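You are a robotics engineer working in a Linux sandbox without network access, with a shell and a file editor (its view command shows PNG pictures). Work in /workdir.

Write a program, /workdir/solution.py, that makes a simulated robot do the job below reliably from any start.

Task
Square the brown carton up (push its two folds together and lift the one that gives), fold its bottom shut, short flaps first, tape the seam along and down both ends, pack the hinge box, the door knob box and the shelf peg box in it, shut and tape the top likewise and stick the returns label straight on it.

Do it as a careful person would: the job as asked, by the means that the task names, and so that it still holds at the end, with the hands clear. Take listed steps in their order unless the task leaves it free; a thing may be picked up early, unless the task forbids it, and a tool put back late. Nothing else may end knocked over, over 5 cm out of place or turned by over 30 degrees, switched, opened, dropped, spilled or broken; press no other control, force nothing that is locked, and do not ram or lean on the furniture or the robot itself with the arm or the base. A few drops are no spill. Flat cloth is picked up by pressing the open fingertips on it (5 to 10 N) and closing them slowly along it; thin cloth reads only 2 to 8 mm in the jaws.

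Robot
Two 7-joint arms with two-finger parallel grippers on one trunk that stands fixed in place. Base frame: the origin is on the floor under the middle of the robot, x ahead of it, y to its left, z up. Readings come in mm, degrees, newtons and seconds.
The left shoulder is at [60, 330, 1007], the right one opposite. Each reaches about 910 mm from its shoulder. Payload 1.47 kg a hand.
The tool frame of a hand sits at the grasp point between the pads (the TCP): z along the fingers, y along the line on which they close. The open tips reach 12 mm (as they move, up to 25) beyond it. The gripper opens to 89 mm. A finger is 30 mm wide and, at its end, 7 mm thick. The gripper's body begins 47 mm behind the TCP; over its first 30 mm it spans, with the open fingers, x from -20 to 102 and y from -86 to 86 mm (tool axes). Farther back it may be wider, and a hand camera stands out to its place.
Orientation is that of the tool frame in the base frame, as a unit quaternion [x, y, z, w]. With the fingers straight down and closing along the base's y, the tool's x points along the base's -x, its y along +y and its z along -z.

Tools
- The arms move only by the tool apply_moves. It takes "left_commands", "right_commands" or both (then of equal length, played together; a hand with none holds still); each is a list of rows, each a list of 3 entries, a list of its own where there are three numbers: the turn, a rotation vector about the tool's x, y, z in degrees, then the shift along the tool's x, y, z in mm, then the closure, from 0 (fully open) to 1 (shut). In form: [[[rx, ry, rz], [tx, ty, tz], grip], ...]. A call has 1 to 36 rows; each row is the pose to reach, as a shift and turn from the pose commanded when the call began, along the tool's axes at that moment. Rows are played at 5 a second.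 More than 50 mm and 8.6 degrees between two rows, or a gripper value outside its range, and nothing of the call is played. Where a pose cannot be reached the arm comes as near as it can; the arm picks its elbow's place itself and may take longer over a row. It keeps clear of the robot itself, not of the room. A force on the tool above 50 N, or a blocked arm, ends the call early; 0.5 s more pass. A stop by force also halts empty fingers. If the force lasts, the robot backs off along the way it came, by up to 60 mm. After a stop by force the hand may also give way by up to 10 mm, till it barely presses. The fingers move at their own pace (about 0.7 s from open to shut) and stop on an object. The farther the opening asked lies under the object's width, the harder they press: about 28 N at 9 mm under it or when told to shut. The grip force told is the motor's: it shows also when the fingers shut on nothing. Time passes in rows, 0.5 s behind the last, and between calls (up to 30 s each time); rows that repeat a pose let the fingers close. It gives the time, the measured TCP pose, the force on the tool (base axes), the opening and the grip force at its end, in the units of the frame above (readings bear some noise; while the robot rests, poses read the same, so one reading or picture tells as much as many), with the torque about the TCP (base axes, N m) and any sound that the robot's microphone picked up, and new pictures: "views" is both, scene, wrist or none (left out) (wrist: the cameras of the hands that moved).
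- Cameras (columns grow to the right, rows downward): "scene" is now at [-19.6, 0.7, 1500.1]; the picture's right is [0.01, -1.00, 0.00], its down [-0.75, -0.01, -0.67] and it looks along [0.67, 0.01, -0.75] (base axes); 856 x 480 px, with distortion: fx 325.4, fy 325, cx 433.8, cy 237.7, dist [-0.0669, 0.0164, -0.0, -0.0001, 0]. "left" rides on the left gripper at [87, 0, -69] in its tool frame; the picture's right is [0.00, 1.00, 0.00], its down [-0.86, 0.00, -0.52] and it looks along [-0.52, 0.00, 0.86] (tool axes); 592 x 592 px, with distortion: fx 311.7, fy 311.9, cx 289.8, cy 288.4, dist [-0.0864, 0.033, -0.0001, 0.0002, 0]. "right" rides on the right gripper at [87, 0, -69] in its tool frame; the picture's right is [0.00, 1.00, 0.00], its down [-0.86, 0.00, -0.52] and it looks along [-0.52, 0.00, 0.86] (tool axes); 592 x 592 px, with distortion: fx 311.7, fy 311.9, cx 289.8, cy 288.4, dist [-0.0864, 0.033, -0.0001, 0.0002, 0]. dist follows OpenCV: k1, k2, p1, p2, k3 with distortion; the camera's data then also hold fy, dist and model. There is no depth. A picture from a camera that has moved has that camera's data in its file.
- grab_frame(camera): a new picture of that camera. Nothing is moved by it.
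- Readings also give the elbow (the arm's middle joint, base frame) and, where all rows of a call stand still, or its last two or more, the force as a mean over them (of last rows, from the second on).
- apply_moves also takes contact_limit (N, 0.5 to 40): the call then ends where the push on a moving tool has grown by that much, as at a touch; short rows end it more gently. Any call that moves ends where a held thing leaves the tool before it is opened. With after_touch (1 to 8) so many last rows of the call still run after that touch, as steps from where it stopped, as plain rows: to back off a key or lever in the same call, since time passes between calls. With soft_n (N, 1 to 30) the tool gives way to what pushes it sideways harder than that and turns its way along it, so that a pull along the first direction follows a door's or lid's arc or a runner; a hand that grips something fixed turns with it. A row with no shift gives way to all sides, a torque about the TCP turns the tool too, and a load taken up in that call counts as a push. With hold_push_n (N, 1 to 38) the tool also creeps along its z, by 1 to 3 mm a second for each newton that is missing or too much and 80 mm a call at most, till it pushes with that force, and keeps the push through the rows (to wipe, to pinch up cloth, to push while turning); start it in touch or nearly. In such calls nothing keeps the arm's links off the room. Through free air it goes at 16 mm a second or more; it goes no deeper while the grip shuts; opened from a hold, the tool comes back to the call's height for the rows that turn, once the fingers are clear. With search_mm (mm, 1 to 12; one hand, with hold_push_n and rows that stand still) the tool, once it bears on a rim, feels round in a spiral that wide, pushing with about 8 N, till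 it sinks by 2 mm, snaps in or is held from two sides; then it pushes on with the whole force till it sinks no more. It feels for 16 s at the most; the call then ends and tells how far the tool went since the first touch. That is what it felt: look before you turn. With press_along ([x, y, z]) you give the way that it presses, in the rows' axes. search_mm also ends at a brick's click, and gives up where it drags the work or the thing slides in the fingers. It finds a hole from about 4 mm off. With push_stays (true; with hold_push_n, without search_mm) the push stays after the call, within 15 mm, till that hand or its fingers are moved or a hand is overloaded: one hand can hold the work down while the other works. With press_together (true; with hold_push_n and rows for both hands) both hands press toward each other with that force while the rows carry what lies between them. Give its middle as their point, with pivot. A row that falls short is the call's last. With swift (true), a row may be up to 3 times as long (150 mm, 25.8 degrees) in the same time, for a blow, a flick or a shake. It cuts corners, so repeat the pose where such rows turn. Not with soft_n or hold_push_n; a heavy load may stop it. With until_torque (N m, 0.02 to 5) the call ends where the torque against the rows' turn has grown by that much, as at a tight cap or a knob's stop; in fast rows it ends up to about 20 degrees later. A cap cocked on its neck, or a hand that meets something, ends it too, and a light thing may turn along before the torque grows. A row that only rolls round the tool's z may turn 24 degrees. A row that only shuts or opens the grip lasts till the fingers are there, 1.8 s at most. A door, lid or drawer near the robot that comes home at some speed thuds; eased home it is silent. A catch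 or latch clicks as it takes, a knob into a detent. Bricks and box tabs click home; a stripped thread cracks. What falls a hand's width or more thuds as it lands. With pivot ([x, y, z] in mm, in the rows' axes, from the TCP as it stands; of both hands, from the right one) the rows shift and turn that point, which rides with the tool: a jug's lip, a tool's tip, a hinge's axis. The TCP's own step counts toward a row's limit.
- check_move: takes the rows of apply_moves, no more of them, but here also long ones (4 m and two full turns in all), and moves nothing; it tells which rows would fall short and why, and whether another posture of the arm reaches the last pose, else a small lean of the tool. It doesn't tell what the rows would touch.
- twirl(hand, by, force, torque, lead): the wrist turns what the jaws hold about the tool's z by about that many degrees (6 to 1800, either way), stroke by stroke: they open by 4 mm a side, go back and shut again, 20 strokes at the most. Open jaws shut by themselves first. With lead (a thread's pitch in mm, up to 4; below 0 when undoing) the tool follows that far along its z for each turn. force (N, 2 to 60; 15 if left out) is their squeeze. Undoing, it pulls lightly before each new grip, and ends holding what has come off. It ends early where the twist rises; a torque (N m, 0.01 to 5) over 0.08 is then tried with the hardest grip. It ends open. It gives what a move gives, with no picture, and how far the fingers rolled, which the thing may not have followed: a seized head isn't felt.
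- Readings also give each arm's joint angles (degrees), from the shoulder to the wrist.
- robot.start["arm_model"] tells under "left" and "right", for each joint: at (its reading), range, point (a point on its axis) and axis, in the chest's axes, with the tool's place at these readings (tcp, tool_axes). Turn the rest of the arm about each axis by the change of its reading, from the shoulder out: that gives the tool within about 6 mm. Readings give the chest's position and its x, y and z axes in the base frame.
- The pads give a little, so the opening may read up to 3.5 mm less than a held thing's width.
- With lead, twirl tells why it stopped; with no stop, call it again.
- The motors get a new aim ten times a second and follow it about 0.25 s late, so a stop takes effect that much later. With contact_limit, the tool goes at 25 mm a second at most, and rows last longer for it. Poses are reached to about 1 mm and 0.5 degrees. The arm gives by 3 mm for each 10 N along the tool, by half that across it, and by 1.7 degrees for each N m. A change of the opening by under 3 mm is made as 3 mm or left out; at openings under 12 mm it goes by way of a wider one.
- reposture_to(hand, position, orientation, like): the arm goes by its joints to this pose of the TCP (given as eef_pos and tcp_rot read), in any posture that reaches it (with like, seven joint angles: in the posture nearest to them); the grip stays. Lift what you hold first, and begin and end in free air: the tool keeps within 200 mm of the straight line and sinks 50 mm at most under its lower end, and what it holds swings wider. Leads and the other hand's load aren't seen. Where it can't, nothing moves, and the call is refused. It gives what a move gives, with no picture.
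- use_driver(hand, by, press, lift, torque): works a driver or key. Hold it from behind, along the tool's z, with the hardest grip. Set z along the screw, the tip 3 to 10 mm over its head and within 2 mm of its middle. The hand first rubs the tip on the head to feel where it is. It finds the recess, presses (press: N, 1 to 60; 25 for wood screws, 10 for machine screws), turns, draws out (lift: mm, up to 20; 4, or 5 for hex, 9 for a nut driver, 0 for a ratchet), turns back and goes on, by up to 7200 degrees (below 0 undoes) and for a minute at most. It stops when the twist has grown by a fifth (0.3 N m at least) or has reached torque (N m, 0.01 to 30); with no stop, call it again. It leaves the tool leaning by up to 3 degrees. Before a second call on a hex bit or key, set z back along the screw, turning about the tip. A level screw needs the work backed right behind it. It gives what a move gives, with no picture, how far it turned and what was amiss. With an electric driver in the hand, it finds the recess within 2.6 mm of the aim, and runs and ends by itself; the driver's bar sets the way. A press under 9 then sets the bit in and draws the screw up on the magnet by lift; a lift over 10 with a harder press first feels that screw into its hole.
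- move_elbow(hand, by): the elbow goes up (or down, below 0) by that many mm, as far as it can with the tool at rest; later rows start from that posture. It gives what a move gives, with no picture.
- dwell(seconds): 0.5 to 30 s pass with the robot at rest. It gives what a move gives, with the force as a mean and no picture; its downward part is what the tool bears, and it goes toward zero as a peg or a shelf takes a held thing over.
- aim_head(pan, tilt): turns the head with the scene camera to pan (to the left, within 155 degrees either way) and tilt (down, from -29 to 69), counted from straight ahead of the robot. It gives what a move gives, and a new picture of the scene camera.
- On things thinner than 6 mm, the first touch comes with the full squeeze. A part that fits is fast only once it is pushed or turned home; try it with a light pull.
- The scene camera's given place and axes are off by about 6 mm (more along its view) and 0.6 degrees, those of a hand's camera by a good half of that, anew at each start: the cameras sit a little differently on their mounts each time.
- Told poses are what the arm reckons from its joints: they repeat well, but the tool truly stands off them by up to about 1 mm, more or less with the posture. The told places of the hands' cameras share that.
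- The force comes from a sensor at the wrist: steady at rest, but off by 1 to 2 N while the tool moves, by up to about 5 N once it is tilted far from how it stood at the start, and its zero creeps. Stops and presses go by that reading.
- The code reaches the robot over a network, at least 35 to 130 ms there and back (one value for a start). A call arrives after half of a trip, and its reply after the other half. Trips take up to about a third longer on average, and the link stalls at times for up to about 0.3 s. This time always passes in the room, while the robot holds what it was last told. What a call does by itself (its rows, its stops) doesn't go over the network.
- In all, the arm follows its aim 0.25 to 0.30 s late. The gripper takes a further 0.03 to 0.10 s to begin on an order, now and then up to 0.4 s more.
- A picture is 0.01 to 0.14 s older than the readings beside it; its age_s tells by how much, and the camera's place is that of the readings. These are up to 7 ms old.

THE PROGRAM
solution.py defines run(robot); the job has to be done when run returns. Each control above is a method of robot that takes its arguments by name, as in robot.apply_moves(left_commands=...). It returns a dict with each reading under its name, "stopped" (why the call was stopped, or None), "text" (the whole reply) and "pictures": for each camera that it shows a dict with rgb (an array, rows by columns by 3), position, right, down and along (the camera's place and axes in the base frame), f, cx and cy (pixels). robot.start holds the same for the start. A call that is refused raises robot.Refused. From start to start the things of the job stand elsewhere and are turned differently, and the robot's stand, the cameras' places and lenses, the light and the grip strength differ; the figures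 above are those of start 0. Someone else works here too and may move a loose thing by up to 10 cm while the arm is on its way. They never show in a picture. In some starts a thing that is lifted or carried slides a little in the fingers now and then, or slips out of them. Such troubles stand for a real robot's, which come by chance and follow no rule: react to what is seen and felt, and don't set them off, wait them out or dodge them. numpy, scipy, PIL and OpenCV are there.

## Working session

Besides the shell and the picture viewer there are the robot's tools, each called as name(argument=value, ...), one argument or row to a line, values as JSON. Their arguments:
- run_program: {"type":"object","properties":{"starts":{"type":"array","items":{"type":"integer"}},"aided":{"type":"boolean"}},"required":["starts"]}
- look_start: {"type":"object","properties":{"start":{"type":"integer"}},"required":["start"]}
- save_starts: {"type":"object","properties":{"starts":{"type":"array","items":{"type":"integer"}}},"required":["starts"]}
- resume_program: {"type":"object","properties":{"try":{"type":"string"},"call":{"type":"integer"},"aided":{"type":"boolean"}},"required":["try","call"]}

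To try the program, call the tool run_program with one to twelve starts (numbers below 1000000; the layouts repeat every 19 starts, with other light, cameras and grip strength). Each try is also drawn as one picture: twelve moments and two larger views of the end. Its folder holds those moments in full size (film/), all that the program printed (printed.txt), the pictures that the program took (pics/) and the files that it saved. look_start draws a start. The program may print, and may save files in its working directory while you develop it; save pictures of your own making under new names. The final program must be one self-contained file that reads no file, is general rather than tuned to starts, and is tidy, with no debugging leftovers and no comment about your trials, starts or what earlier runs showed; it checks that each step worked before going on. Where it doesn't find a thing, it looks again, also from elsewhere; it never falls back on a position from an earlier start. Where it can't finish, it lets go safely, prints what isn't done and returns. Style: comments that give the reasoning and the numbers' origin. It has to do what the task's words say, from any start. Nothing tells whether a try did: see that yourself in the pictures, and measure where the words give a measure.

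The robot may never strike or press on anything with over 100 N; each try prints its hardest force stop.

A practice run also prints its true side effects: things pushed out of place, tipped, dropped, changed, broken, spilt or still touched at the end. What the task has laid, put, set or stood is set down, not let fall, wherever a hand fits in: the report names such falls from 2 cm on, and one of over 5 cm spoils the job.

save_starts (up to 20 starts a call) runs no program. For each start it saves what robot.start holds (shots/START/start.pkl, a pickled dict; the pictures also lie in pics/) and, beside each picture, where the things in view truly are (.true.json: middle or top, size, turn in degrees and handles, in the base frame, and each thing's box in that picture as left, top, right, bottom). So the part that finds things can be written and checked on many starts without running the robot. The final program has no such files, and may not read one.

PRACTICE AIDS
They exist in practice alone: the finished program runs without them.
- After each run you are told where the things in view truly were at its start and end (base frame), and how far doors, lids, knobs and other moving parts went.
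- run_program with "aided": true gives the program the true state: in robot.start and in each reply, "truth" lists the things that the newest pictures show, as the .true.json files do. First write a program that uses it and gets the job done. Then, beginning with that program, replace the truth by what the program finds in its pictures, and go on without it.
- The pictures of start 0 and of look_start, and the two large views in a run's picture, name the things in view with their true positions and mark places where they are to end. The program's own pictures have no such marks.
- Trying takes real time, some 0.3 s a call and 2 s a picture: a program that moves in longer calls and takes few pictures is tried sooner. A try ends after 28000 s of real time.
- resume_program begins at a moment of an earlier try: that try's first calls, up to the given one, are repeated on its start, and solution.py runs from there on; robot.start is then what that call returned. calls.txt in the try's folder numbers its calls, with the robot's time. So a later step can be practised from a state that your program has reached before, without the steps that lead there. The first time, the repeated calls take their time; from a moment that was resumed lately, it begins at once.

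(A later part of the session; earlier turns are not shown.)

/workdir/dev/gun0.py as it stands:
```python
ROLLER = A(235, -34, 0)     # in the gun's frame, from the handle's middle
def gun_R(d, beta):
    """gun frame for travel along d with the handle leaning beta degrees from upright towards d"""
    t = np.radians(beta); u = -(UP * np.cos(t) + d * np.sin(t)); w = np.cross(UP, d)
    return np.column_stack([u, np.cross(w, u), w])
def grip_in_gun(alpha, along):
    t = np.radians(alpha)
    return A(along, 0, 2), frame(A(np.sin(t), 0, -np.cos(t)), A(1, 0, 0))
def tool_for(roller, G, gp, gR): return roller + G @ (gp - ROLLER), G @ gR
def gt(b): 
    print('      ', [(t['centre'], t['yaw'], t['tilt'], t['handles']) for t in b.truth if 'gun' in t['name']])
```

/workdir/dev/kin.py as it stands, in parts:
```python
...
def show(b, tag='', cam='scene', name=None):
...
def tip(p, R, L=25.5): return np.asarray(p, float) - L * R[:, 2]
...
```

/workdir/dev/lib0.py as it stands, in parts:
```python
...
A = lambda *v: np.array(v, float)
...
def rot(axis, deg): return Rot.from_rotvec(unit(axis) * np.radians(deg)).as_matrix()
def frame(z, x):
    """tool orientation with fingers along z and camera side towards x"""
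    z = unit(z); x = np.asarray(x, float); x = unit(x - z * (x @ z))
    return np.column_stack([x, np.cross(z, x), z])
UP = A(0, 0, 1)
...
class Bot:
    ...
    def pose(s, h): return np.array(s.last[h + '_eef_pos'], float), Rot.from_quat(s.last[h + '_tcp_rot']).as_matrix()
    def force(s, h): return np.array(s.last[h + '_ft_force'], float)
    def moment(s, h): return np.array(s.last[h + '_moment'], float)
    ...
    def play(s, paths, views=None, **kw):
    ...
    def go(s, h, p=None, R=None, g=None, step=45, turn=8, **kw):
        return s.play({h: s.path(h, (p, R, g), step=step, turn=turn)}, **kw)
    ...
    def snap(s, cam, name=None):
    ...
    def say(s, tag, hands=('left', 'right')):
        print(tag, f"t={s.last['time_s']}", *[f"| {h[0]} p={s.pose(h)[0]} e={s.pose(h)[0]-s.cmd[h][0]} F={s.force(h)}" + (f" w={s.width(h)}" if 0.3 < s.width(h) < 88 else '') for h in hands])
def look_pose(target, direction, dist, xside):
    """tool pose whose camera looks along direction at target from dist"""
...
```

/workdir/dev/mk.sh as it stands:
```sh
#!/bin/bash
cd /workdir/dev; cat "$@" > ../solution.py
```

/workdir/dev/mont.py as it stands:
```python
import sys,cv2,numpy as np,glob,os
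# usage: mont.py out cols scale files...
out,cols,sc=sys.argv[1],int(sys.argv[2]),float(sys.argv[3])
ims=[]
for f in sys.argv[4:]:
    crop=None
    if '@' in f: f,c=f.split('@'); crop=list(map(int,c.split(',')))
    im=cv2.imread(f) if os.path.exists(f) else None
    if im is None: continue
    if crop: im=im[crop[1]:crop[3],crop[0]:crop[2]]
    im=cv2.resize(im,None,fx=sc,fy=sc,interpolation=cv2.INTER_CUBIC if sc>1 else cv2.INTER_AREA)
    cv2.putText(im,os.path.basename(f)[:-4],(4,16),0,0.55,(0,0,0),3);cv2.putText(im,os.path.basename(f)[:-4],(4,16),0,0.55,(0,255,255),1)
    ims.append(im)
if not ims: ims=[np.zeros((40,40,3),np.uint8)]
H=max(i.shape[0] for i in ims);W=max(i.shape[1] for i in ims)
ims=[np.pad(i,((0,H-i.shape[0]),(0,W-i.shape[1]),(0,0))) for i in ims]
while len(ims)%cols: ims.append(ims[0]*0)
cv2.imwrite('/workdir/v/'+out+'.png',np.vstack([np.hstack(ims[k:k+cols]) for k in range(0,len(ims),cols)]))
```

View /workdir/v/a.png

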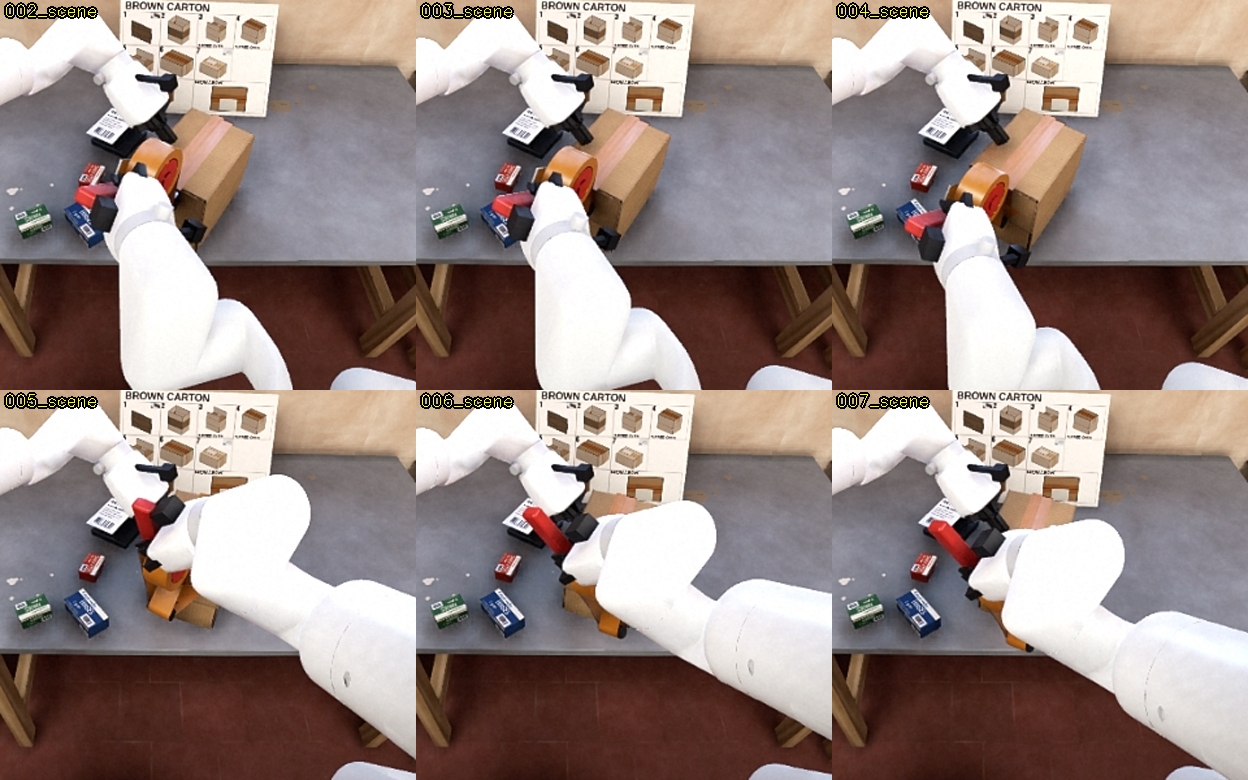

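```bash
cd /workdir/dev; cat > e17.py <<'EOF'
def run(robot):
    b = Bot(robot); b.grip['left'] = 1
    c, yaw = A(596, -125, 899), -34
    e = rot(UP, yaw) @ A(1, 0, 0); d = -e; l = np.cross(UP, e)
    gp, gR = A(35.3, -.2, .2), grip_in_gun(47, 35)[1]
    at = lambda s, z, beta: (*tool_for(c + e * s + UP * z, gun_R(d, beta), gp, gR), 1)
    def blade(s, z, beta):
        o = gun_R(d, beta) @ A(10.5, -25, 0); return at(s + o @ e, z + o[2], beta)
    b.cmd['right'] = at(-100, 4, 45)[:2]
    def rep(tag, pic=None):
        print(tag, 'F', b.force('right') @ np.column_stack([e, l, UP]), 'err', (b.pose('right')[0] - b.cmd['right'][0]) @ np.column_stack([e, l, UP]), 'M', b.moment('right').round(2).tolist(), 'q4', b.q('right')[3], b.last['text'][-200:].replace('\n', ' ') if 'sound' in b.last['text'] else '')
        if pic: b.snap(pic)
    R = frame(-l - UP * .9, -e)
    p = tip(c + l * 50 - 75 * e + UP * 6, R)
    b.go('left', b.cmd['left'][0] + UP * 120 + 30 * l); b.repost('left', p + 60 * l + A(0, 0, 80), R); b.go('left', p + UP * 20); b.go('left', p - A(0, 0, 12), step=8); b.say('hold'); print(b.q('left'), b.q('right'))
    b.go('right', *at(-114, 5, 48), step=6); rep('end')
    b.play({'right': [at(-114 - 17 * np.sin(t), -6 + 11 * np.cos(t), 48 + 3 * t) for t in np.linspace(0, np.pi / 2, 8)]}); rep('edge', 'left')
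    b.go('right', *at(-131, -15, 52), step=5); rep('z -15')
    b.go('right', *at(-122, -17, 52), step=5); rep(f'press')
    b.go('right', *at(-122, -38, 52), step=5); rep('z -38', 'left')
    b.go('right', *at(-133, -42, 52), step=5); rep('off')
    b.go('right', *blade(-124, -41, 50), step=5); rep('down', 'left')
    for be in (44, 38, 32, 26, 20, 14):
        b.go('right', *blade(-120, -41, be), turn=2); rep(f'beta {be}', be in (38, 26, 14) and 'left')
    for s, z in ((-122, -43), (-130, -45), (-140, -50), (-155, -60)):
        b.go('right', *blade(s, z, 14), step=4); rep(f'pull {z}', 'left')
EOF
./mk.sh lib0.py kin.py gun0.py e17.py
```

```text
(no output)
```

resume_program(
  try="034_start0",
  call=183,
  aided=true,
)

```text
start 0: the program ran to its end; ended at 303 s after 31 calls; force stops 0; side effects: returns gun is still touched; returns back bottom is still touched; picture: runs/036_start0/film.png
truly, at the start (base frame, mm): brown carton middle [629.0, -155.0, 722.0], turned -90.0 degrees; hinge box middle [530.0, 106.0, 738.0], turned -142.0 degrees; brown carton inside top [584.0, -155.0, 798.0], turned -90.0 degrees; door knob box middle [532.0, 223.0, 739.0], turned 119.0 degrees; shelf peg box middle [667.0, 103.0, 735.0], turned 161.0 degrees; returns label middle [791.0, 58.0, 795.0], turned -121.0 degrees; brown carton back bottom flap middle [539.0, -305.0, 731.0], turned to 0.0 degrees (shut 90.0, open 0.0); brown carton front bottom flap middle [540.0, -155.0, 722.0], turned to 0.0 degrees (shut 90.0, open 0.0); brown carton left bottom flap middle [544.0, -120.0, 728.0], turned to 0.0 degrees (shut 90.0, open 0.0); brown carton back wall middle [628.0, -305.0, 731.0], turned to 178.0 degrees (shut 90.0, open 0.0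); brown carton left wall middle [629.0, -120.0, 728.0], turned to 2.0 degrees (shut 90.0, open 0.0)
truly, at the end (base frame, mm): hinge box middle [530.0, 106.0, 738.0], turned -142.0 degrees; brown carton inside top [600.0, -125.0, 891.0], turned -34.0 degrees; door knob box middle [532.0, 223.0, 739.0], turned 119.0 degrees; shelf peg box middle [667.0, 103.0, 735.0], turned 161.0 degrees; returns label middle [791.0, 58.0, 795.0], turned -121.0 degrees; brown carton left bottom flap middle [540.0, -87.0, 889.0], turned to 96.8 degrees (shut 90.0, open 0.0); red tape gun middle [465.0, -36.0, 974.0], turned -35.0 degrees; brown carton back bottom flap middle [627.0, -97.0, 897.0], turned to 90.4 degrees (shut 90.0, open 0.0); brown carton left wall middle [509.0, -65.0, 846.0], turned to 87.4 degrees (shut 90.0, open 0.0); brown carton back wall middle [648.0, -65.0, 846.0], turned to 92.6 degrees (shut 90.0, open 0.0); brown carton front bottom flap middle [578.0, -158.0, 897.0], turned to 90.5 degrees (shut 90.0, open 0.0); brown carton left top flap middle [509.0, -65.0, 762.0], turned to -1.3 degrees (shut 90.0, open 0.0); brown carton back top flap middle [648.0, -65.0, 758.0], turned to 0.1 degrees (shut 90.0, open 0.0); brown carton front top flap middle [558.0, -189.0, 758.0], turned to 0.9 degrees (shut 90.0, open 0.0); label feeder middle [813.0, 45.0, 757.0], turned -121.0 degrees
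truly, parts that move: brown carton back bottom flap turns from 90 (shut) to 0 (open) degrees: 0 at the start, 0 to 90.4 on the way, 90.4 at the end; brown carton front bottom flap turns from 90 (shut) to 0 (open) degrees: 0 at the start, 0 to 90.5 on the way, 90.5 at the end; brown carton left bottom flap turns from 90 (shut) to 0 (open) degrees: 0 at the start, 0 to 96.8 on the way, 96.8 at the end; brown carton back wall turns from 90 (shut) to 0 (open) degrees: 178 at the start, 92.6 to 178 on the way, 92.6 at the end; brown carton left wall turns from 90 (shut) to 0 (open) degrees: 2 at the start, 2 to 87.4 on the way, 87.4 at the end; brown carton back top flap turns from 90 (shut) to 0 (open) degrees: -0.3 at the start, -0.3 to 0.1 on the way, 0.1 at the end; brown carton left top flap turns from 90 (shut) to 0 (open) degrees: -1.3 at the start, -1.3 to -1.3 on the way, -1.3 at the end; brown carton right wall turns from 90 (shut) to 0 (open) degrees: 87.4 at the start, 87.4 to 87.4 on the way, 87.4 at the end
```

```bash
cd /workdir/dev; ./L 260; tail -3 $(ls -dt ../runs/* | head -1)/calls.txt | cut -c1-150; ./M 4 0.9 50,0,500,400 "0*_left.png"
```

```text
runs/036_start0
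hold t=278.6 | l p=[572.2 -26.1 919.1] e=[-0.2 -0.2  9. ] F=[-6.   4.8 16.7] | r p=[ 417.3   -2.3 1070.5] e=[1.6 1.3 2.4] F=[0.5 0.  1.5] w=21.9
[  7.8  42.7  17.   75.   36.3  78.3 155. ] [-18.4 -53.2  69.  145.8  63.9  10.4 109.6]
end F [-0.   0.2  1.5] err [1.  1.2 2. ] M [-0.31, -0.24, -0.02] q4 146.8 
edge F [-0.1  0.3 -3.8] err [ 1.3  1.6 -0.2] M [0.15, 0.33, -0.04] q4 148.3 
z -15 F [-0.4  0.4 -3.8] err [1.  1.9 0.7] M [0.19, 0.35, -0.02] q4 148.4 
press F [-4.7 -0.  -2.2] err [-1.2  2.3  1.2] M [0.34, 0.68, -0.14] q4 148.4 
z -38 F [-5.8  0.6 -1.9] err [-1.1  2.8  1. ] M [0.41, 0.77, -0.16] q4 149.0 
off F [-0.   0.4 -3.9] err [ 2.   1.5 -0.3] M [0.16, 0.34, -0.02] q4 149.3 
down F [-0.1  0.  -4. ] err [ 2.8  1.6 -0.2] M [0.16, 0.31, -0.01] q4 149.3 
beta 44 F [ 0.   0.1 -3.8] err [2.3 1.4 1.3] M [0.13, 0.29, -0.04] q4 148.9 
beta 38 F [-0.2  0.1 -4. ] err [1.9 1.7 1.6] M [0.14, 0.27, -0.02] q4 147.9 
beta 32 F [-0.1  0.3 -4. ] err [1.7 2.4 2.5] M [0.09, 0.24, -0.04] q4 146.3 
beta 26 F [-2.1  0.1 -2.8] err [0.5 2.4 2.5] M [0.11, 0.4, -0.1] q4 144.3 
beta 20 F [-5.7  0.2  1. ] err [-1.3  1.9  5.3] M [0.22, 0.72, -0.17] q4 141.8 
beta 14 F [-8.5 -0.6  4.7] err [-3.   2.7  8. ] M [0.38, 0.92, -0.08] q4 138.6 
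pull -43 F [-7.7 -0.2  6. ] err [-2.3  3.2  9.5] M [0.24, 0.73, -0.11] q4 138.8 
pull -45 F [-4.8  0.3  2.4] err [-0.3  2.2  6.8] M [0.17, 0.4, -0.05] q4 139.8 
pull -50 F [-2.3  0.7 -0.8] err [0.7 1.7 3.9] M [0.14, 0.31, -0.01] q4 141.0 
pull -60 F [ 0.   0.1 -4. ] err [1.7 1.8 2.6] M [0.08, 0.18, -0.01] q4 142.5 
212 301.2 s grab_frame
213 302.9 s apply_moves
214 303.0 s grab_frame
```

View /workdir/v/a.png

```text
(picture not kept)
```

```bash
cd /workdir/dev; ./M 2 2.4 170,0,470,300 "0[01][0369]_left.png"
```

```text
(no output)
```

View /workdir/v/a.png

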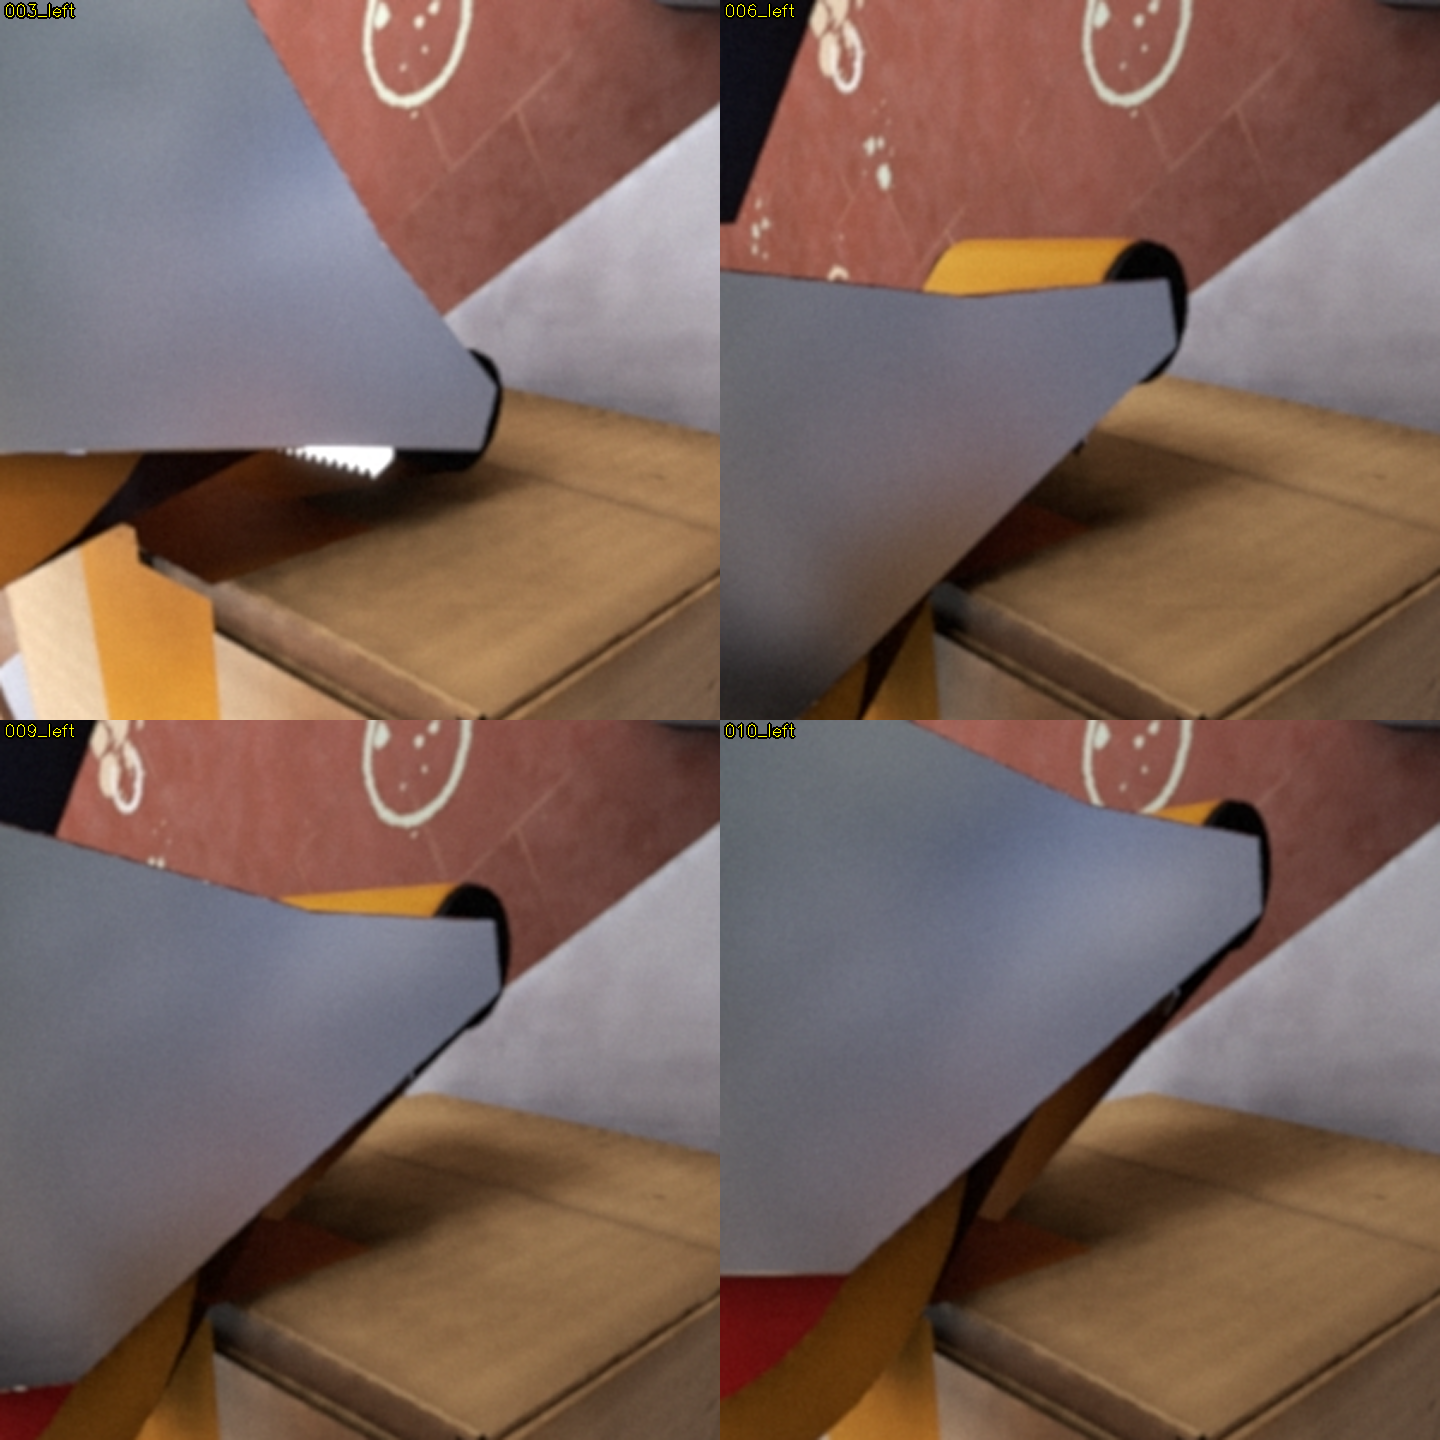

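```bash
cd /workdir/dev; cat > e18.py <<'EOF'
def run(robot):
    b = Bot(robot); b.grip['left'] = 1
    c, yaw = A(600, -125, 899), -34
    e = rot(UP, yaw) @ A(1, 0, 0); d = -e; l = np.cross(UP, e)
    print(robot.start['text'])
    b.go('right', b.cmd['right'][0] - 25 * e, step=10); b.snap('left'); b.say('a')
    b.go('right', b.cmd['right'][0] + 130 * UP, step=20); b.snap('left'); b.say('b')
    b.go('right', A(560, -480, 1170), step=30); b.snap('left'); b.say('c'); show(b)
    b.go('left', b.cmd['left'][0] + UP * 120 + 30 * l)
    p, R = look_pose(c - 112 * e - A(0, 0, 30), e - .6 * l - .5 * UP, 260, UP)
    b.repost('left', p + UP * 120, R); b.go('left', p); b.snap('left')
    b.go('left', p + UP * 150)
    p, R = look_pose(c + 112 * e - A(0, 0, 30), -.35 * e - l - 1.2 * UP, 260, e)
    b.repost('left', p + UP * 50, R); b.snap('left')
EOF
./mk.sh lib0.py kin.py gun0.py e18.py; sed -n 195,214p ../runs/036_start0/calls.txt | cut -c1-200; ls ../runs/036_start0
```

```text
195 287.6 s apply_moves
196 289.2 s apply_moves
197 289.3 s grab_frame
198 290.7 s apply_moves
199 291.9 s apply_moves
200 292.0 s grab_frame
201 293.5 s apply_moves
202 294.7 s apply_moves
203 294.8 s grab_frame
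204 296.1 s apply_moves
205 297.3 s apply_moves
206 297.4 s grab_frame
207 298.3 s apply_moves
208 298.4 s grab_frame
209 299.7 s apply_moves
210 299.9 s grab_frame
211 301.1 s apply_moves
212 301.2 s grab_frame
213 302.9 s apply_moves
214 303.0 s grab_frame
001_left.pkl
001_left.png
002_left.pkl
002_left.png
003_left.pkl
003_left.png
004_left.pkl
004_left.png
005_left.pkl
005_left.png
006_left.pkl
006_left.png
007_left.pkl
007_left.png
008_left.pkl
008_left.png
009_left.pkl
009_left.png
010_left.pkl
010_left.png
calls.txt
film
film.png
log.txt
pics
printed.txt
solution.py
```

resume_program(
  try="036_start0",
  call=213,
  aided=true,
)

```text
start 0: the program crashed; ended at 323 s after 13 calls; force stops 0; side effects: returns gun is still touched; picture: runs/037_start0/film.png
truly, at the start (base frame, mm): brown carton middle [629.0, -155.0, 722.0], turned -90.0 degrees; hinge box middle [530.0, 106.0, 738.0], turned -142.0 degrees; brown carton inside top [584.0, -155.0, 798.0], turned -90.0 degrees; door knob box middle [532.0, 223.0, 739.0], turned 119.0 degrees; shelf peg box middle [667.0, 103.0, 735.0], turned 161.0 degrees; returns label middle [791.0, 58.0, 795.0], turned -121.0 degrees; brown carton back bottom flap middle [539.0, -305.0, 731.0], turned to 0.0 degrees (shut 90.0, open 0.0); brown carton front bottom flap middle [540.0, -155.0, 722.0], turned to 0.0 degrees (shut 90.0, open 0.0); brown carton left bottom flap middle [544.0, -120.0, 728.0], turned to 0.0 degrees (shut 90.0, open 0.0); brown carton back wall middle [628.0, -305.0, 731.0], turned to 178.0 degrees (shut 90.0, open 0.0); brown carton left wall middle [629.0, -120.0, 728.0], turned to 2.0 degrees (shut 90.0, open 0.0)
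truly, at the end (base frame, mm): brown carton middle [557.0, -188.0, 846.0], turned -34.0 degrees; hinge box middle [530.0, 106.0, 738.0], turned -142.0 degrees; brown carton inside top [599.0, -124.0, 891.0], turned -34.0 degrees; door knob box middle [532.0, 223.0, 739.0], turned 119.0 degrees; shelf peg box middle [667.0, 103.0, 735.0], turned 161.0 degrees; returns label middle [791.0, 58.0, 795.0], turned -121.0 degrees; red tape gun middle [586.0, -498.0, 1115.0], turned -34.0 degrees; brown carton left bottom flap middle [539.0, -86.0, 889.0], turned to 96.8 degrees (shut 90.0, open 0.0); brown carton left wall middle [509.0, -64.0, 846.0], turned to 87.4 degrees (shut 90.0, open 0.0); brown carton back bottom flap middle [626.0, -96.0, 897.0], turned to 90.4 degrees (shut 90.0, open 0.0); brown carton front bottom flap middle [578.0, -157.0, 897.0], turned to 90.4 degrees (shut 90.0, open 0.0); brown carton back wall middle [647.0, -64.0, 846.0], turned to 92.6 degrees (shut 90.0, open 0.0); brown carton left top flap middle [508.0, -64.0, 762.0], turned to -1.3 degrees (shut 90.0, open 0.0); brown carton right bottom flap middle [664.0, -166.0, 889.0], turned to 96.3 degrees (shut 90.0, open 0.0); brown carton back top flap middle [647.0, -64.0, 758.0], turned to 0.4 degrees (shut 90.0, open 0.0); brown carton front top flap middle [557.0, -188.0, 758.0], turned to 0.9 degrees (shut 90.0, open 0.0)
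truly, parts that move: brown carton back bottom flap turns from 90 (shut) to 0 (open) degrees: 0 at the start, 0 to 90.4 on the way, 90.4 at the end; brown carton front bottom flap turns from 90 (shut) to 0 (open) degrees: 0 at the start, 0 to 90.5 on the way, 90.4 at the end; brown carton left bottom flap turns from 90 (shut) to 0 (open) degrees: 0 at the start, 0 to 96.8 on the way, 96.8 at the end; brown carton back wall turns from 90 (shut) to 0 (open) degrees: 178 at the start, 92.6 to 178 on the way, 92.6 at the end; brown carton left wall turns from 90 (shut) to 0 (open) degrees: 2 at the start, 2 to 87.4 on the way, 87.4 at the end; brown carton back top flap turns from 90 (shut) to 0 (open) degrees: -0.3 at the start, -0.3 to 0.4 on the way, 0.4 at the end; brown carton left top flap turns from 90 (shut) to 0 (open) degrees: -1.3 at the start, -1.3 to -1.3 on the way, -1.3 at the end; brown carton right wall turns from 90 (shut) to 0 (open) degrees: 87.4 at the start, 87.4 to 87.4 on the way, 87.4 at the end
Traceback (most recent call last):
  File "solution.py", line 207, in run
    b.repost('left', p + UP * 50, R); b.snap('left')
    ~~~~~~~~^^^^^^^^^^^^^^^^^^^^^^^^
  File "solution.py", line 134, in _repost
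    s.last = s.r.reposture_to(hand=h, position=[float(v) for v in p], orientation=Rot.from_matrix(R).as_quat().tolist(), like=[float(v) for v in like])
             ~~~~~~~~~~~~~~~~^^^^^^^^^^^^^^^^^^^^^^^^^^^^^^^^^^^^^^^^^^^^^^^^^^^^^^^^^^^^^^^^^^^^^^^^^^^^^^^^^^^^^^^^^^^^^^^^^^^^^^^^^^^^^^^^^^^^^^^^^^
Refused: it found no way there; nothing moved
```

```bash
cd /workdir/dev; ./L 400; tail -3 $(ls -dt ../runs/* | head -1)/calls.txt | cut -c1-150; ./M 3 0.9 "" "0*_left.png"
```

```text
runs/037_start0
time_s: 302.9
left_eef_pos: [574.2, -27.4, 919.1]
left_tcp_rot: [0.269, 0.872, -0.393, -0.112]
left_ft_force: [-0.9, 1.1, 14.7]
left_moment: [-0.04, -0.09, 0.11]
left_width: 0.0
left_grasp_force: 22.5
left_joint angles: [7.8, 42.9, 17.1, 74.8, 36.4, 78.0, 154.9]
left_elbow: [292.0, 283.0, 1187.9]
right_eef_pos: [438.7, -17.2, 1027.5]
right_tcp_rot: [-0.478, 0.789, 0.058, 0.381]
right_ft_force: [0.1, 0.1, -4.0]
right_moment: [0.08, 0.18, -0.01]
right_width: 21.9
right_grasp_force: 28.0
right_joint angles: [-14.9, -33.7, 54.8, 142.5, 69.3, 23.6, 106.5]
right_elbow: [-62.0, -253.1, 1267.1]
right joints allow a turn about the tool's z of: [70.0, -360.0]
chest position: [-0.3, -0.1, 1007.0]
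chest axes: [[1.0, 0.0, 0.0002], [0.0, 1.0, 0.0], [-0.0002, 0.0, 1.0]]
head pan, tilt: [0.5, 48.3]
a t=304.1 | l p=[574.2 -27.4 919.1] e=[0. 0. 0.] F=[-0.9  1.  14.6] | r p=[ 418.5   -2.7 1027.4] e=[ 0.5  0.5 -0.1] F=[ 0.   0.3 -3.7] w=21.9
b t=306.4 | l p=[574.2 -27.4 919.1] e=[0. 0. 0.] F=[-1.5  1.5 15.1] | r p=[ 418.2   -2.6 1157.7] e=[0.2 0.6 0.2] F=[ 0.   0.6 -3.8] w=21.9
c t=310.6 | l p=[574.2 -27.4 919.1] e=[0. 0. 0.] F=[-1.7  1.8 15.2] | r p=[ 559.7 -480.1 1169.4] e=[-0.3 -0.1 -0.6] F=[ 0.2  0.6 -3.8] w=21.9
     [4] C [557, -189, 846] y-34 t90; th=87.4; b:L97 F90 B90; t:L-1 F1 B0; gun [586, -498, 1115] y-34 t90
IK residual left 68.76435903881722
REFUSED it found no way there; nothing moved
223 321.4 s apply_moves
224 321.6 s grab_frame
225 323.2 s apply_moves
```

View /workdir/v/a.png

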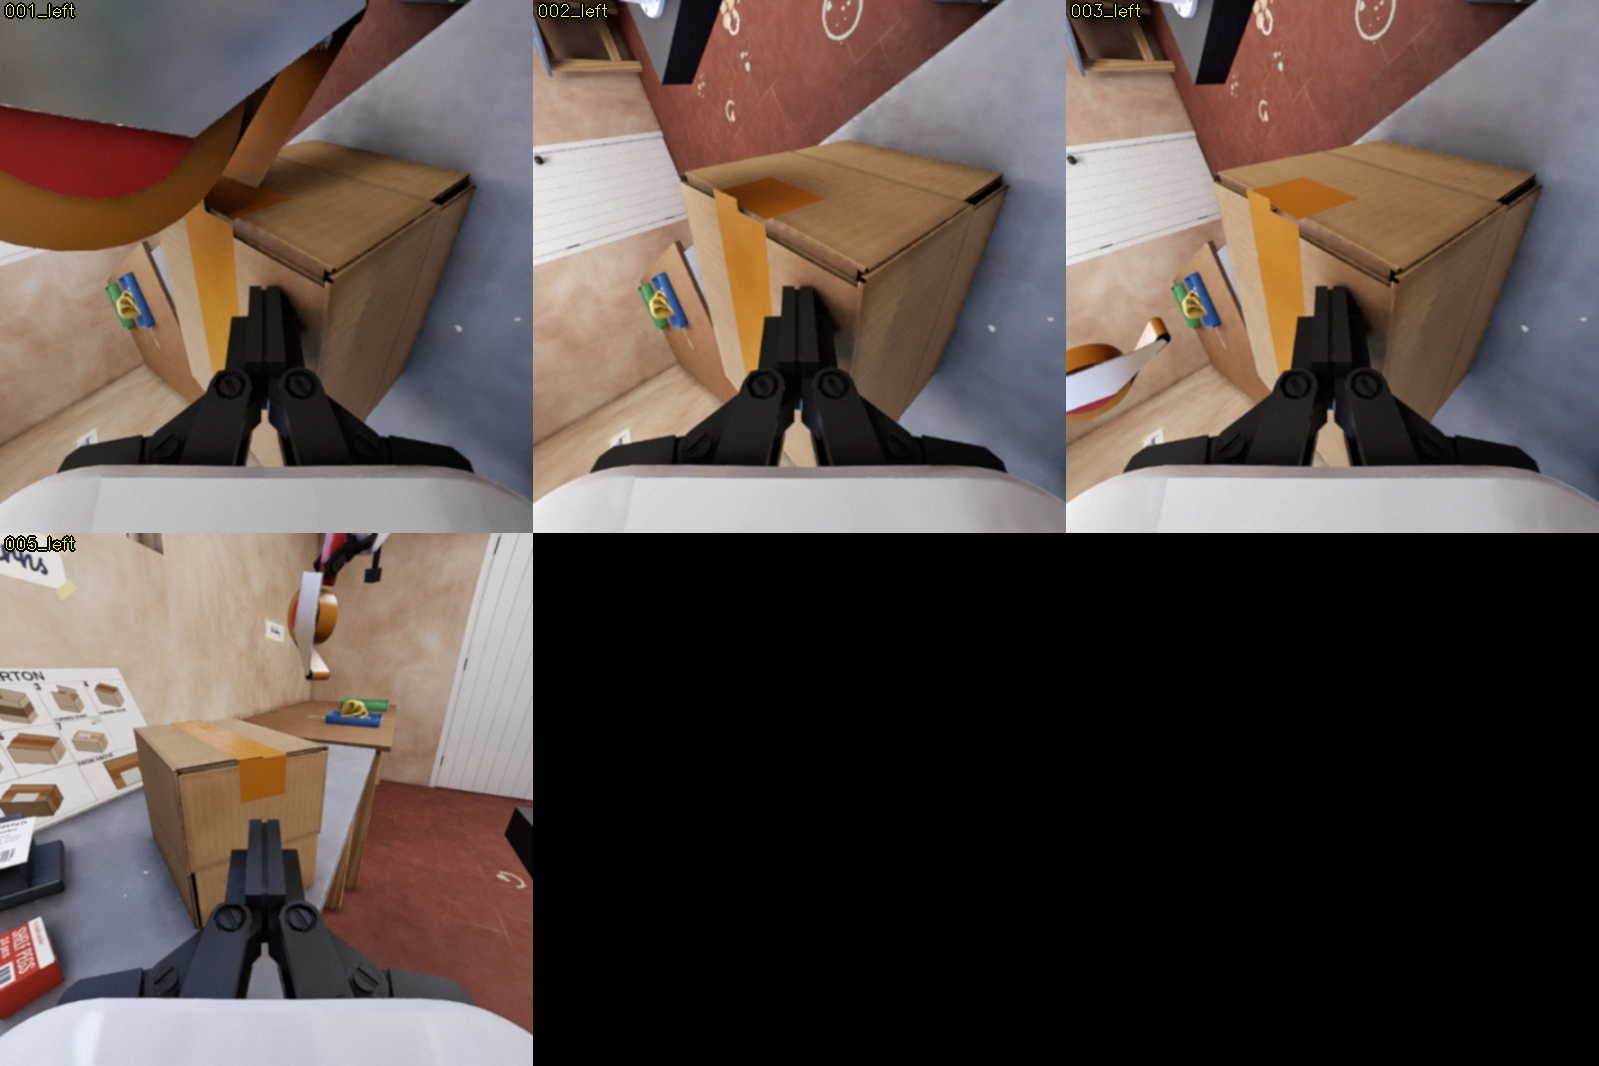

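```bash
cd /workdir/runs; python3 ../dev/mont.py a 2 2.6 036_start0/009_left.png@170,0,450,280 036_start0/010_left.png@170,0,450,280 037_start0/001_left.png@170,0,450,280 037_start0/005_left.png@230,0,510,310
```

```text
(no output)
```

View /workdir/v/a.png

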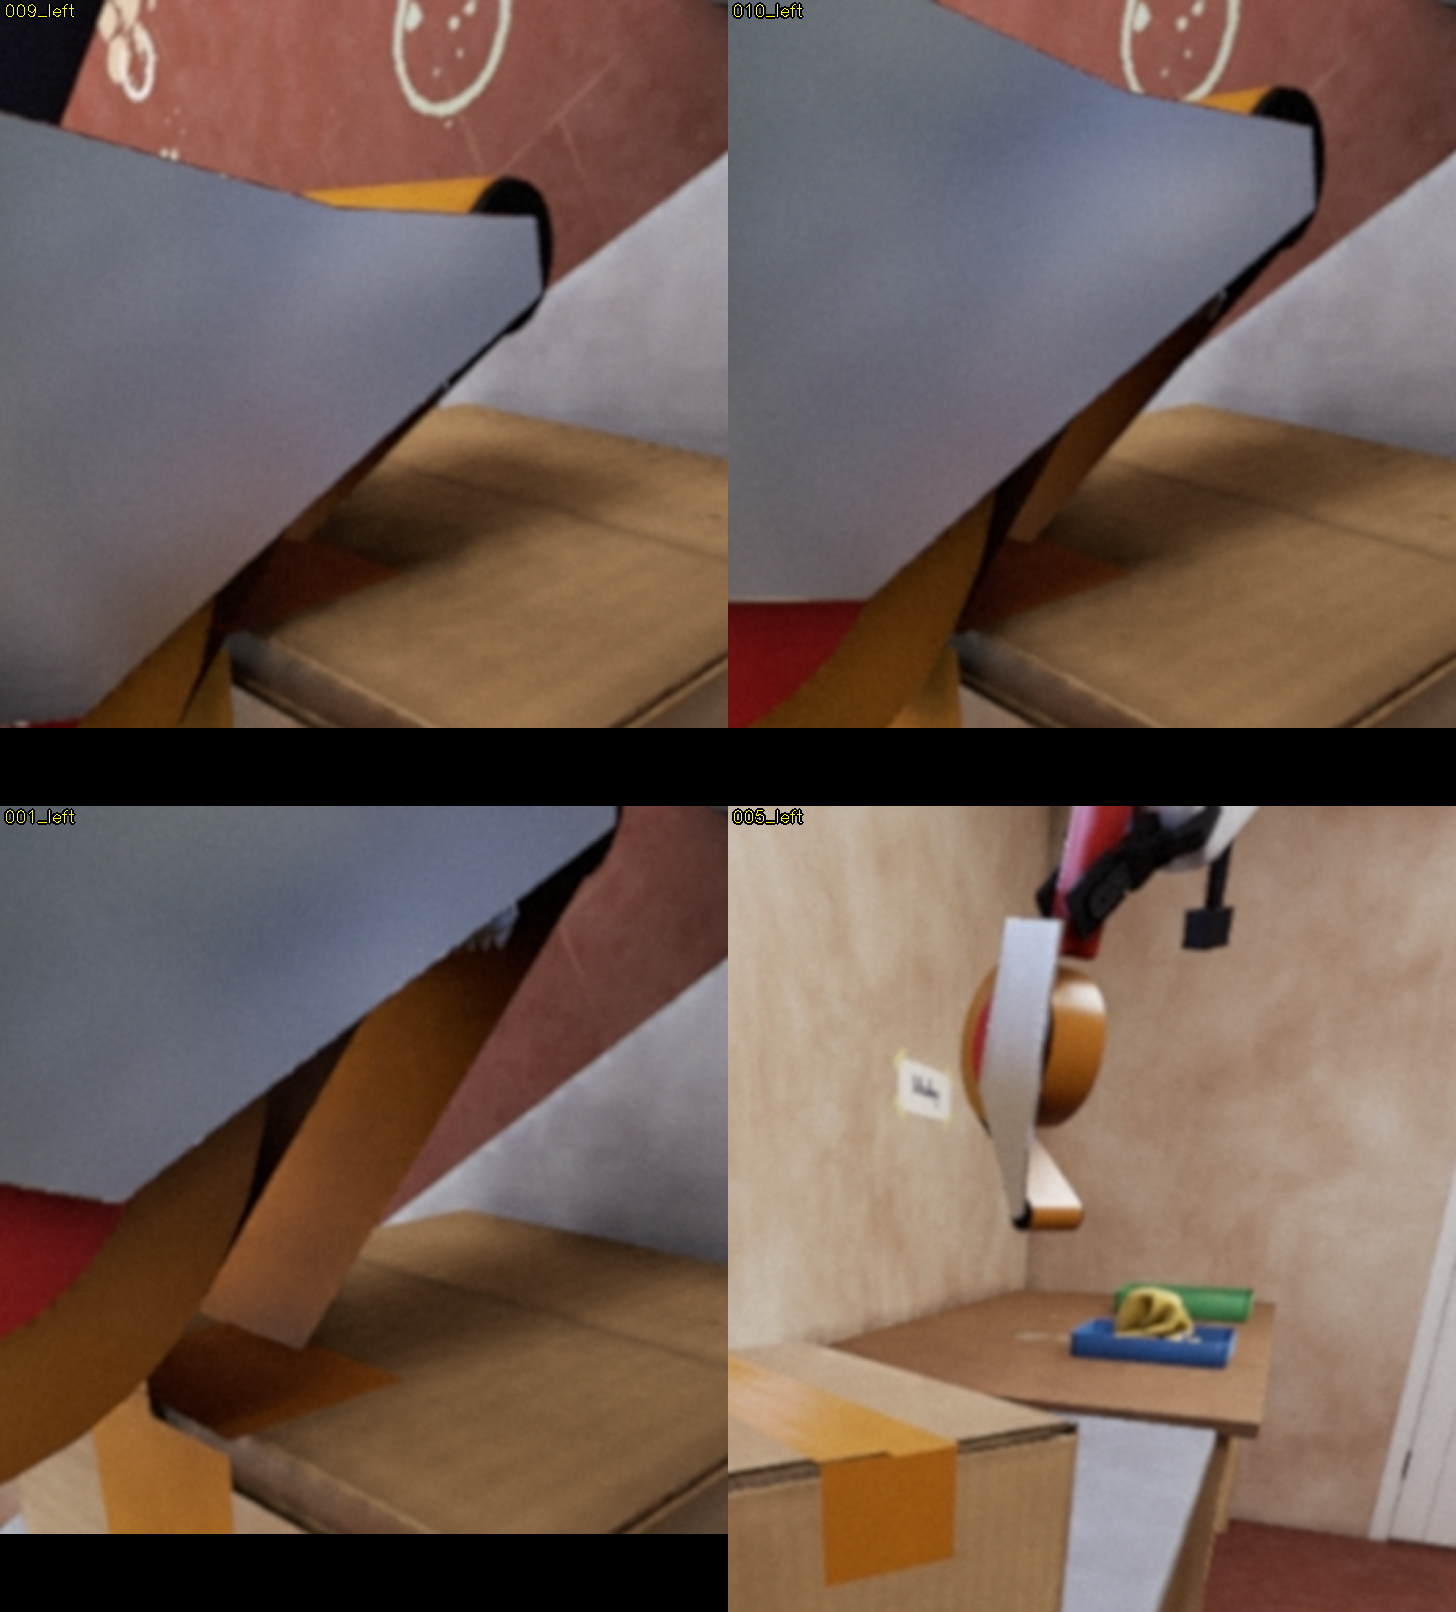

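```bash
cd /workdir/dev; cat >> kin.py <<'EOF'
def extra(b):
    return ' / '.join(t for t in b.last['text'].split('\n') if not t.startswith(('time_s', 'left', 'right', 'chest', 'head', 'truth')))[:200]
EOF
cat > e19.py <<'EOF'
def run(robot):
    b = Bot(robot); b.grip['left'] = 1
    c, yaw = A(600, -125, 899), -34
    e = rot(UP, yaw) @ A(1, 0, 0); d = -e; l = np.cross(UP, e)
    def rep(tag, pic=None):
        print(tag, 'F', b.force('right') @ np.column_stack([e, l, UP]), extra(b))
        if pic: b.snap(pic)
    b.go('right', b.cmd['right'][0] - 25 * e, step=10); rep('out', 'left')
    for k in range(7):
        b.go('right', b.cmd['right'][0] + 19 * UP, step=20); rep('up', 'left')
EOF
./mk.sh lib0.py kin.py gun0.py e19.py
```

```text
(no output)
```

resume_program(
  try="036_start0",
  call=213,
  aided=true,
)

```text
start 0: the program ran to its end; ended at 311 s after 16 calls; force stops 0; side effects: returns gun is still touched; returns back bottom is still touched; picture: runs/038_start0/film.png
truly, at the start (base frame, mm): brown carton middle [629.0, -155.0, 722.0], turned -90.0 degrees; hinge box middle [530.0, 106.0, 738.0], turned -142.0 degrees; brown carton inside top [584.0, -155.0, 798.0], turned -90.0 degrees; door knob box middle [532.0, 223.0, 739.0], turned 119.0 degrees; shelf peg box middle [667.0, 103.0, 735.0], turned 161.0 degrees; returns label middle [791.0, 58.0, 795.0], turned -121.0 degrees; brown carton back bottom flap middle [539.0, -305.0, 731.0], turned to 0.0 degrees (shut 90.0, open 0.0); brown carton front bottom flap middle [540.0, -155.0, 722.0], turned to 0.0 degrees (shut 90.0, open 0.0); brown carton left bottom flap middle [544.0, -120.0, 728.0], turned to 0.0 degrees (shut 90.0, open 0.0); brown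 carton back wall middle [628.0, -305.0, 731.0], turned to 178.0 degrees (shut 90.0, open 0.0); brown carton left wall middle [629.0, -120.0, 728.0], turned to 2.0 degrees (shut 90.0, open 0.0)
truly, at the end (base frame, mm): brown carton middle [557.0, -189.0, 846.0], turned -34.0 degrees; hinge box middle [530.0, 106.0, 738.0], turned -142.0 degrees; brown carton inside top [600.0, -125.0, 891.0], turned -34.0 degrees; door knob box middle [532.0, 223.0, 739.0], turned 119.0 degrees; shelf peg box middle [667.0, 103.0, 735.0], turned 161.0 degrees; returns label middle [791.0, 58.0, 795.0], turned -121.0 degrees; brown carton left bottom flap middle [540.0, -88.0, 889.0], turned to 96.8 degrees (shut 90.0, open 0.0); red tape gun middle [445.0, -21.0, 1106.0], turned -34.0 degrees; brown carton back bottom flap middle [627.0, -97.0, 897.0], turned to 90.4 degrees (shut 90.0, open 0.0); brown carton left wall middle [509.0, -65.0, 846.0], turned to 87.4 degrees (shut 90.0, open 0.0); brown carton back wall middle [648.0, -65.0, 846.0], turned to 92.6 degrees (shut 90.0, open 0.0); brown carton front bottom flap middle [578.0, -158.0, 897.0], turned to 90.4 degrees (shut 90.0, open 0.0); brown carton left top flap middle [509.0, -65.0, 762.0], turned to -1.3 degrees (shut 90.0, open 0.0); brown carton back top flap middle [648.0, -65.0, 758.0], turned to 0.1 degrees (shut 90.0, open 0.0); brown carton front top flap middle [558.0, -189.0, 758.0], turned to 0.9 degrees (shut 90.0, open 0.0); label feeder middle [813.0, 45.0, 757.0], turned -121.0 degrees
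truly, parts that move: brown carton back bottom flap turns from 90 (shut) to 0 (open) degrees: 0 at the start, 0 to 90.4 on the way, 90.4 at the end; brown carton front bottom flap turns from 90 (shut) to 0 (open) degrees: 0 at the start, 0 to 90.5 on the way, 90.4 at the end; brown carton left bottom flap turns from 90 (shut) to 0 (open) degrees: 0 at the start, 0 to 96.8 on the way, 96.8 at the end; brown carton back wall turns from 90 (shut) to 0 (open) degrees: 178 at the start, 92.6 to 178 on the way, 92.6 at the end; brown carton left wall turns from 90 (shut) to 0 (open) degrees: 2 at the start, 2 to 87.4 on the way, 87.4 at the end; brown carton left top flap turns from 90 (shut) to 0 (open) degrees: -1.3 at the start, -1.3 to -1.3 on the way, -1.3 at the end; brown carton back top flap turns from 90 (shut) to 0 (open) degrees: 0.1 at the start, 0.1 to 0.1 on the way, 0.1 at the end; brown carton front top flap turns from 90 (shut) to 0 (open) degrees: 0.9 at the start, 0.9 to 0.9 on the way, 0.9 at the end
```

```bash
cd /workdir/dev; ./L 400; ./M 4 1.1 100,0,430,280 "0*_left.png"
```

```text
runs/038_start0
out F [-0.2  0.2 -3.7] 
up F [-0.4  0.6 -3.9] 
up F [-0.3  0.3 -3.8] 
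up F [ 0.2  0.5 -4. ] 
up F [-0.3  0.3 -3.8] 
up F [-0.1  0.4 -4. ] heard: snap
up F [ 0.   0.1 -3.5] 
up F [-0.1  0.4 -3.7] 
```

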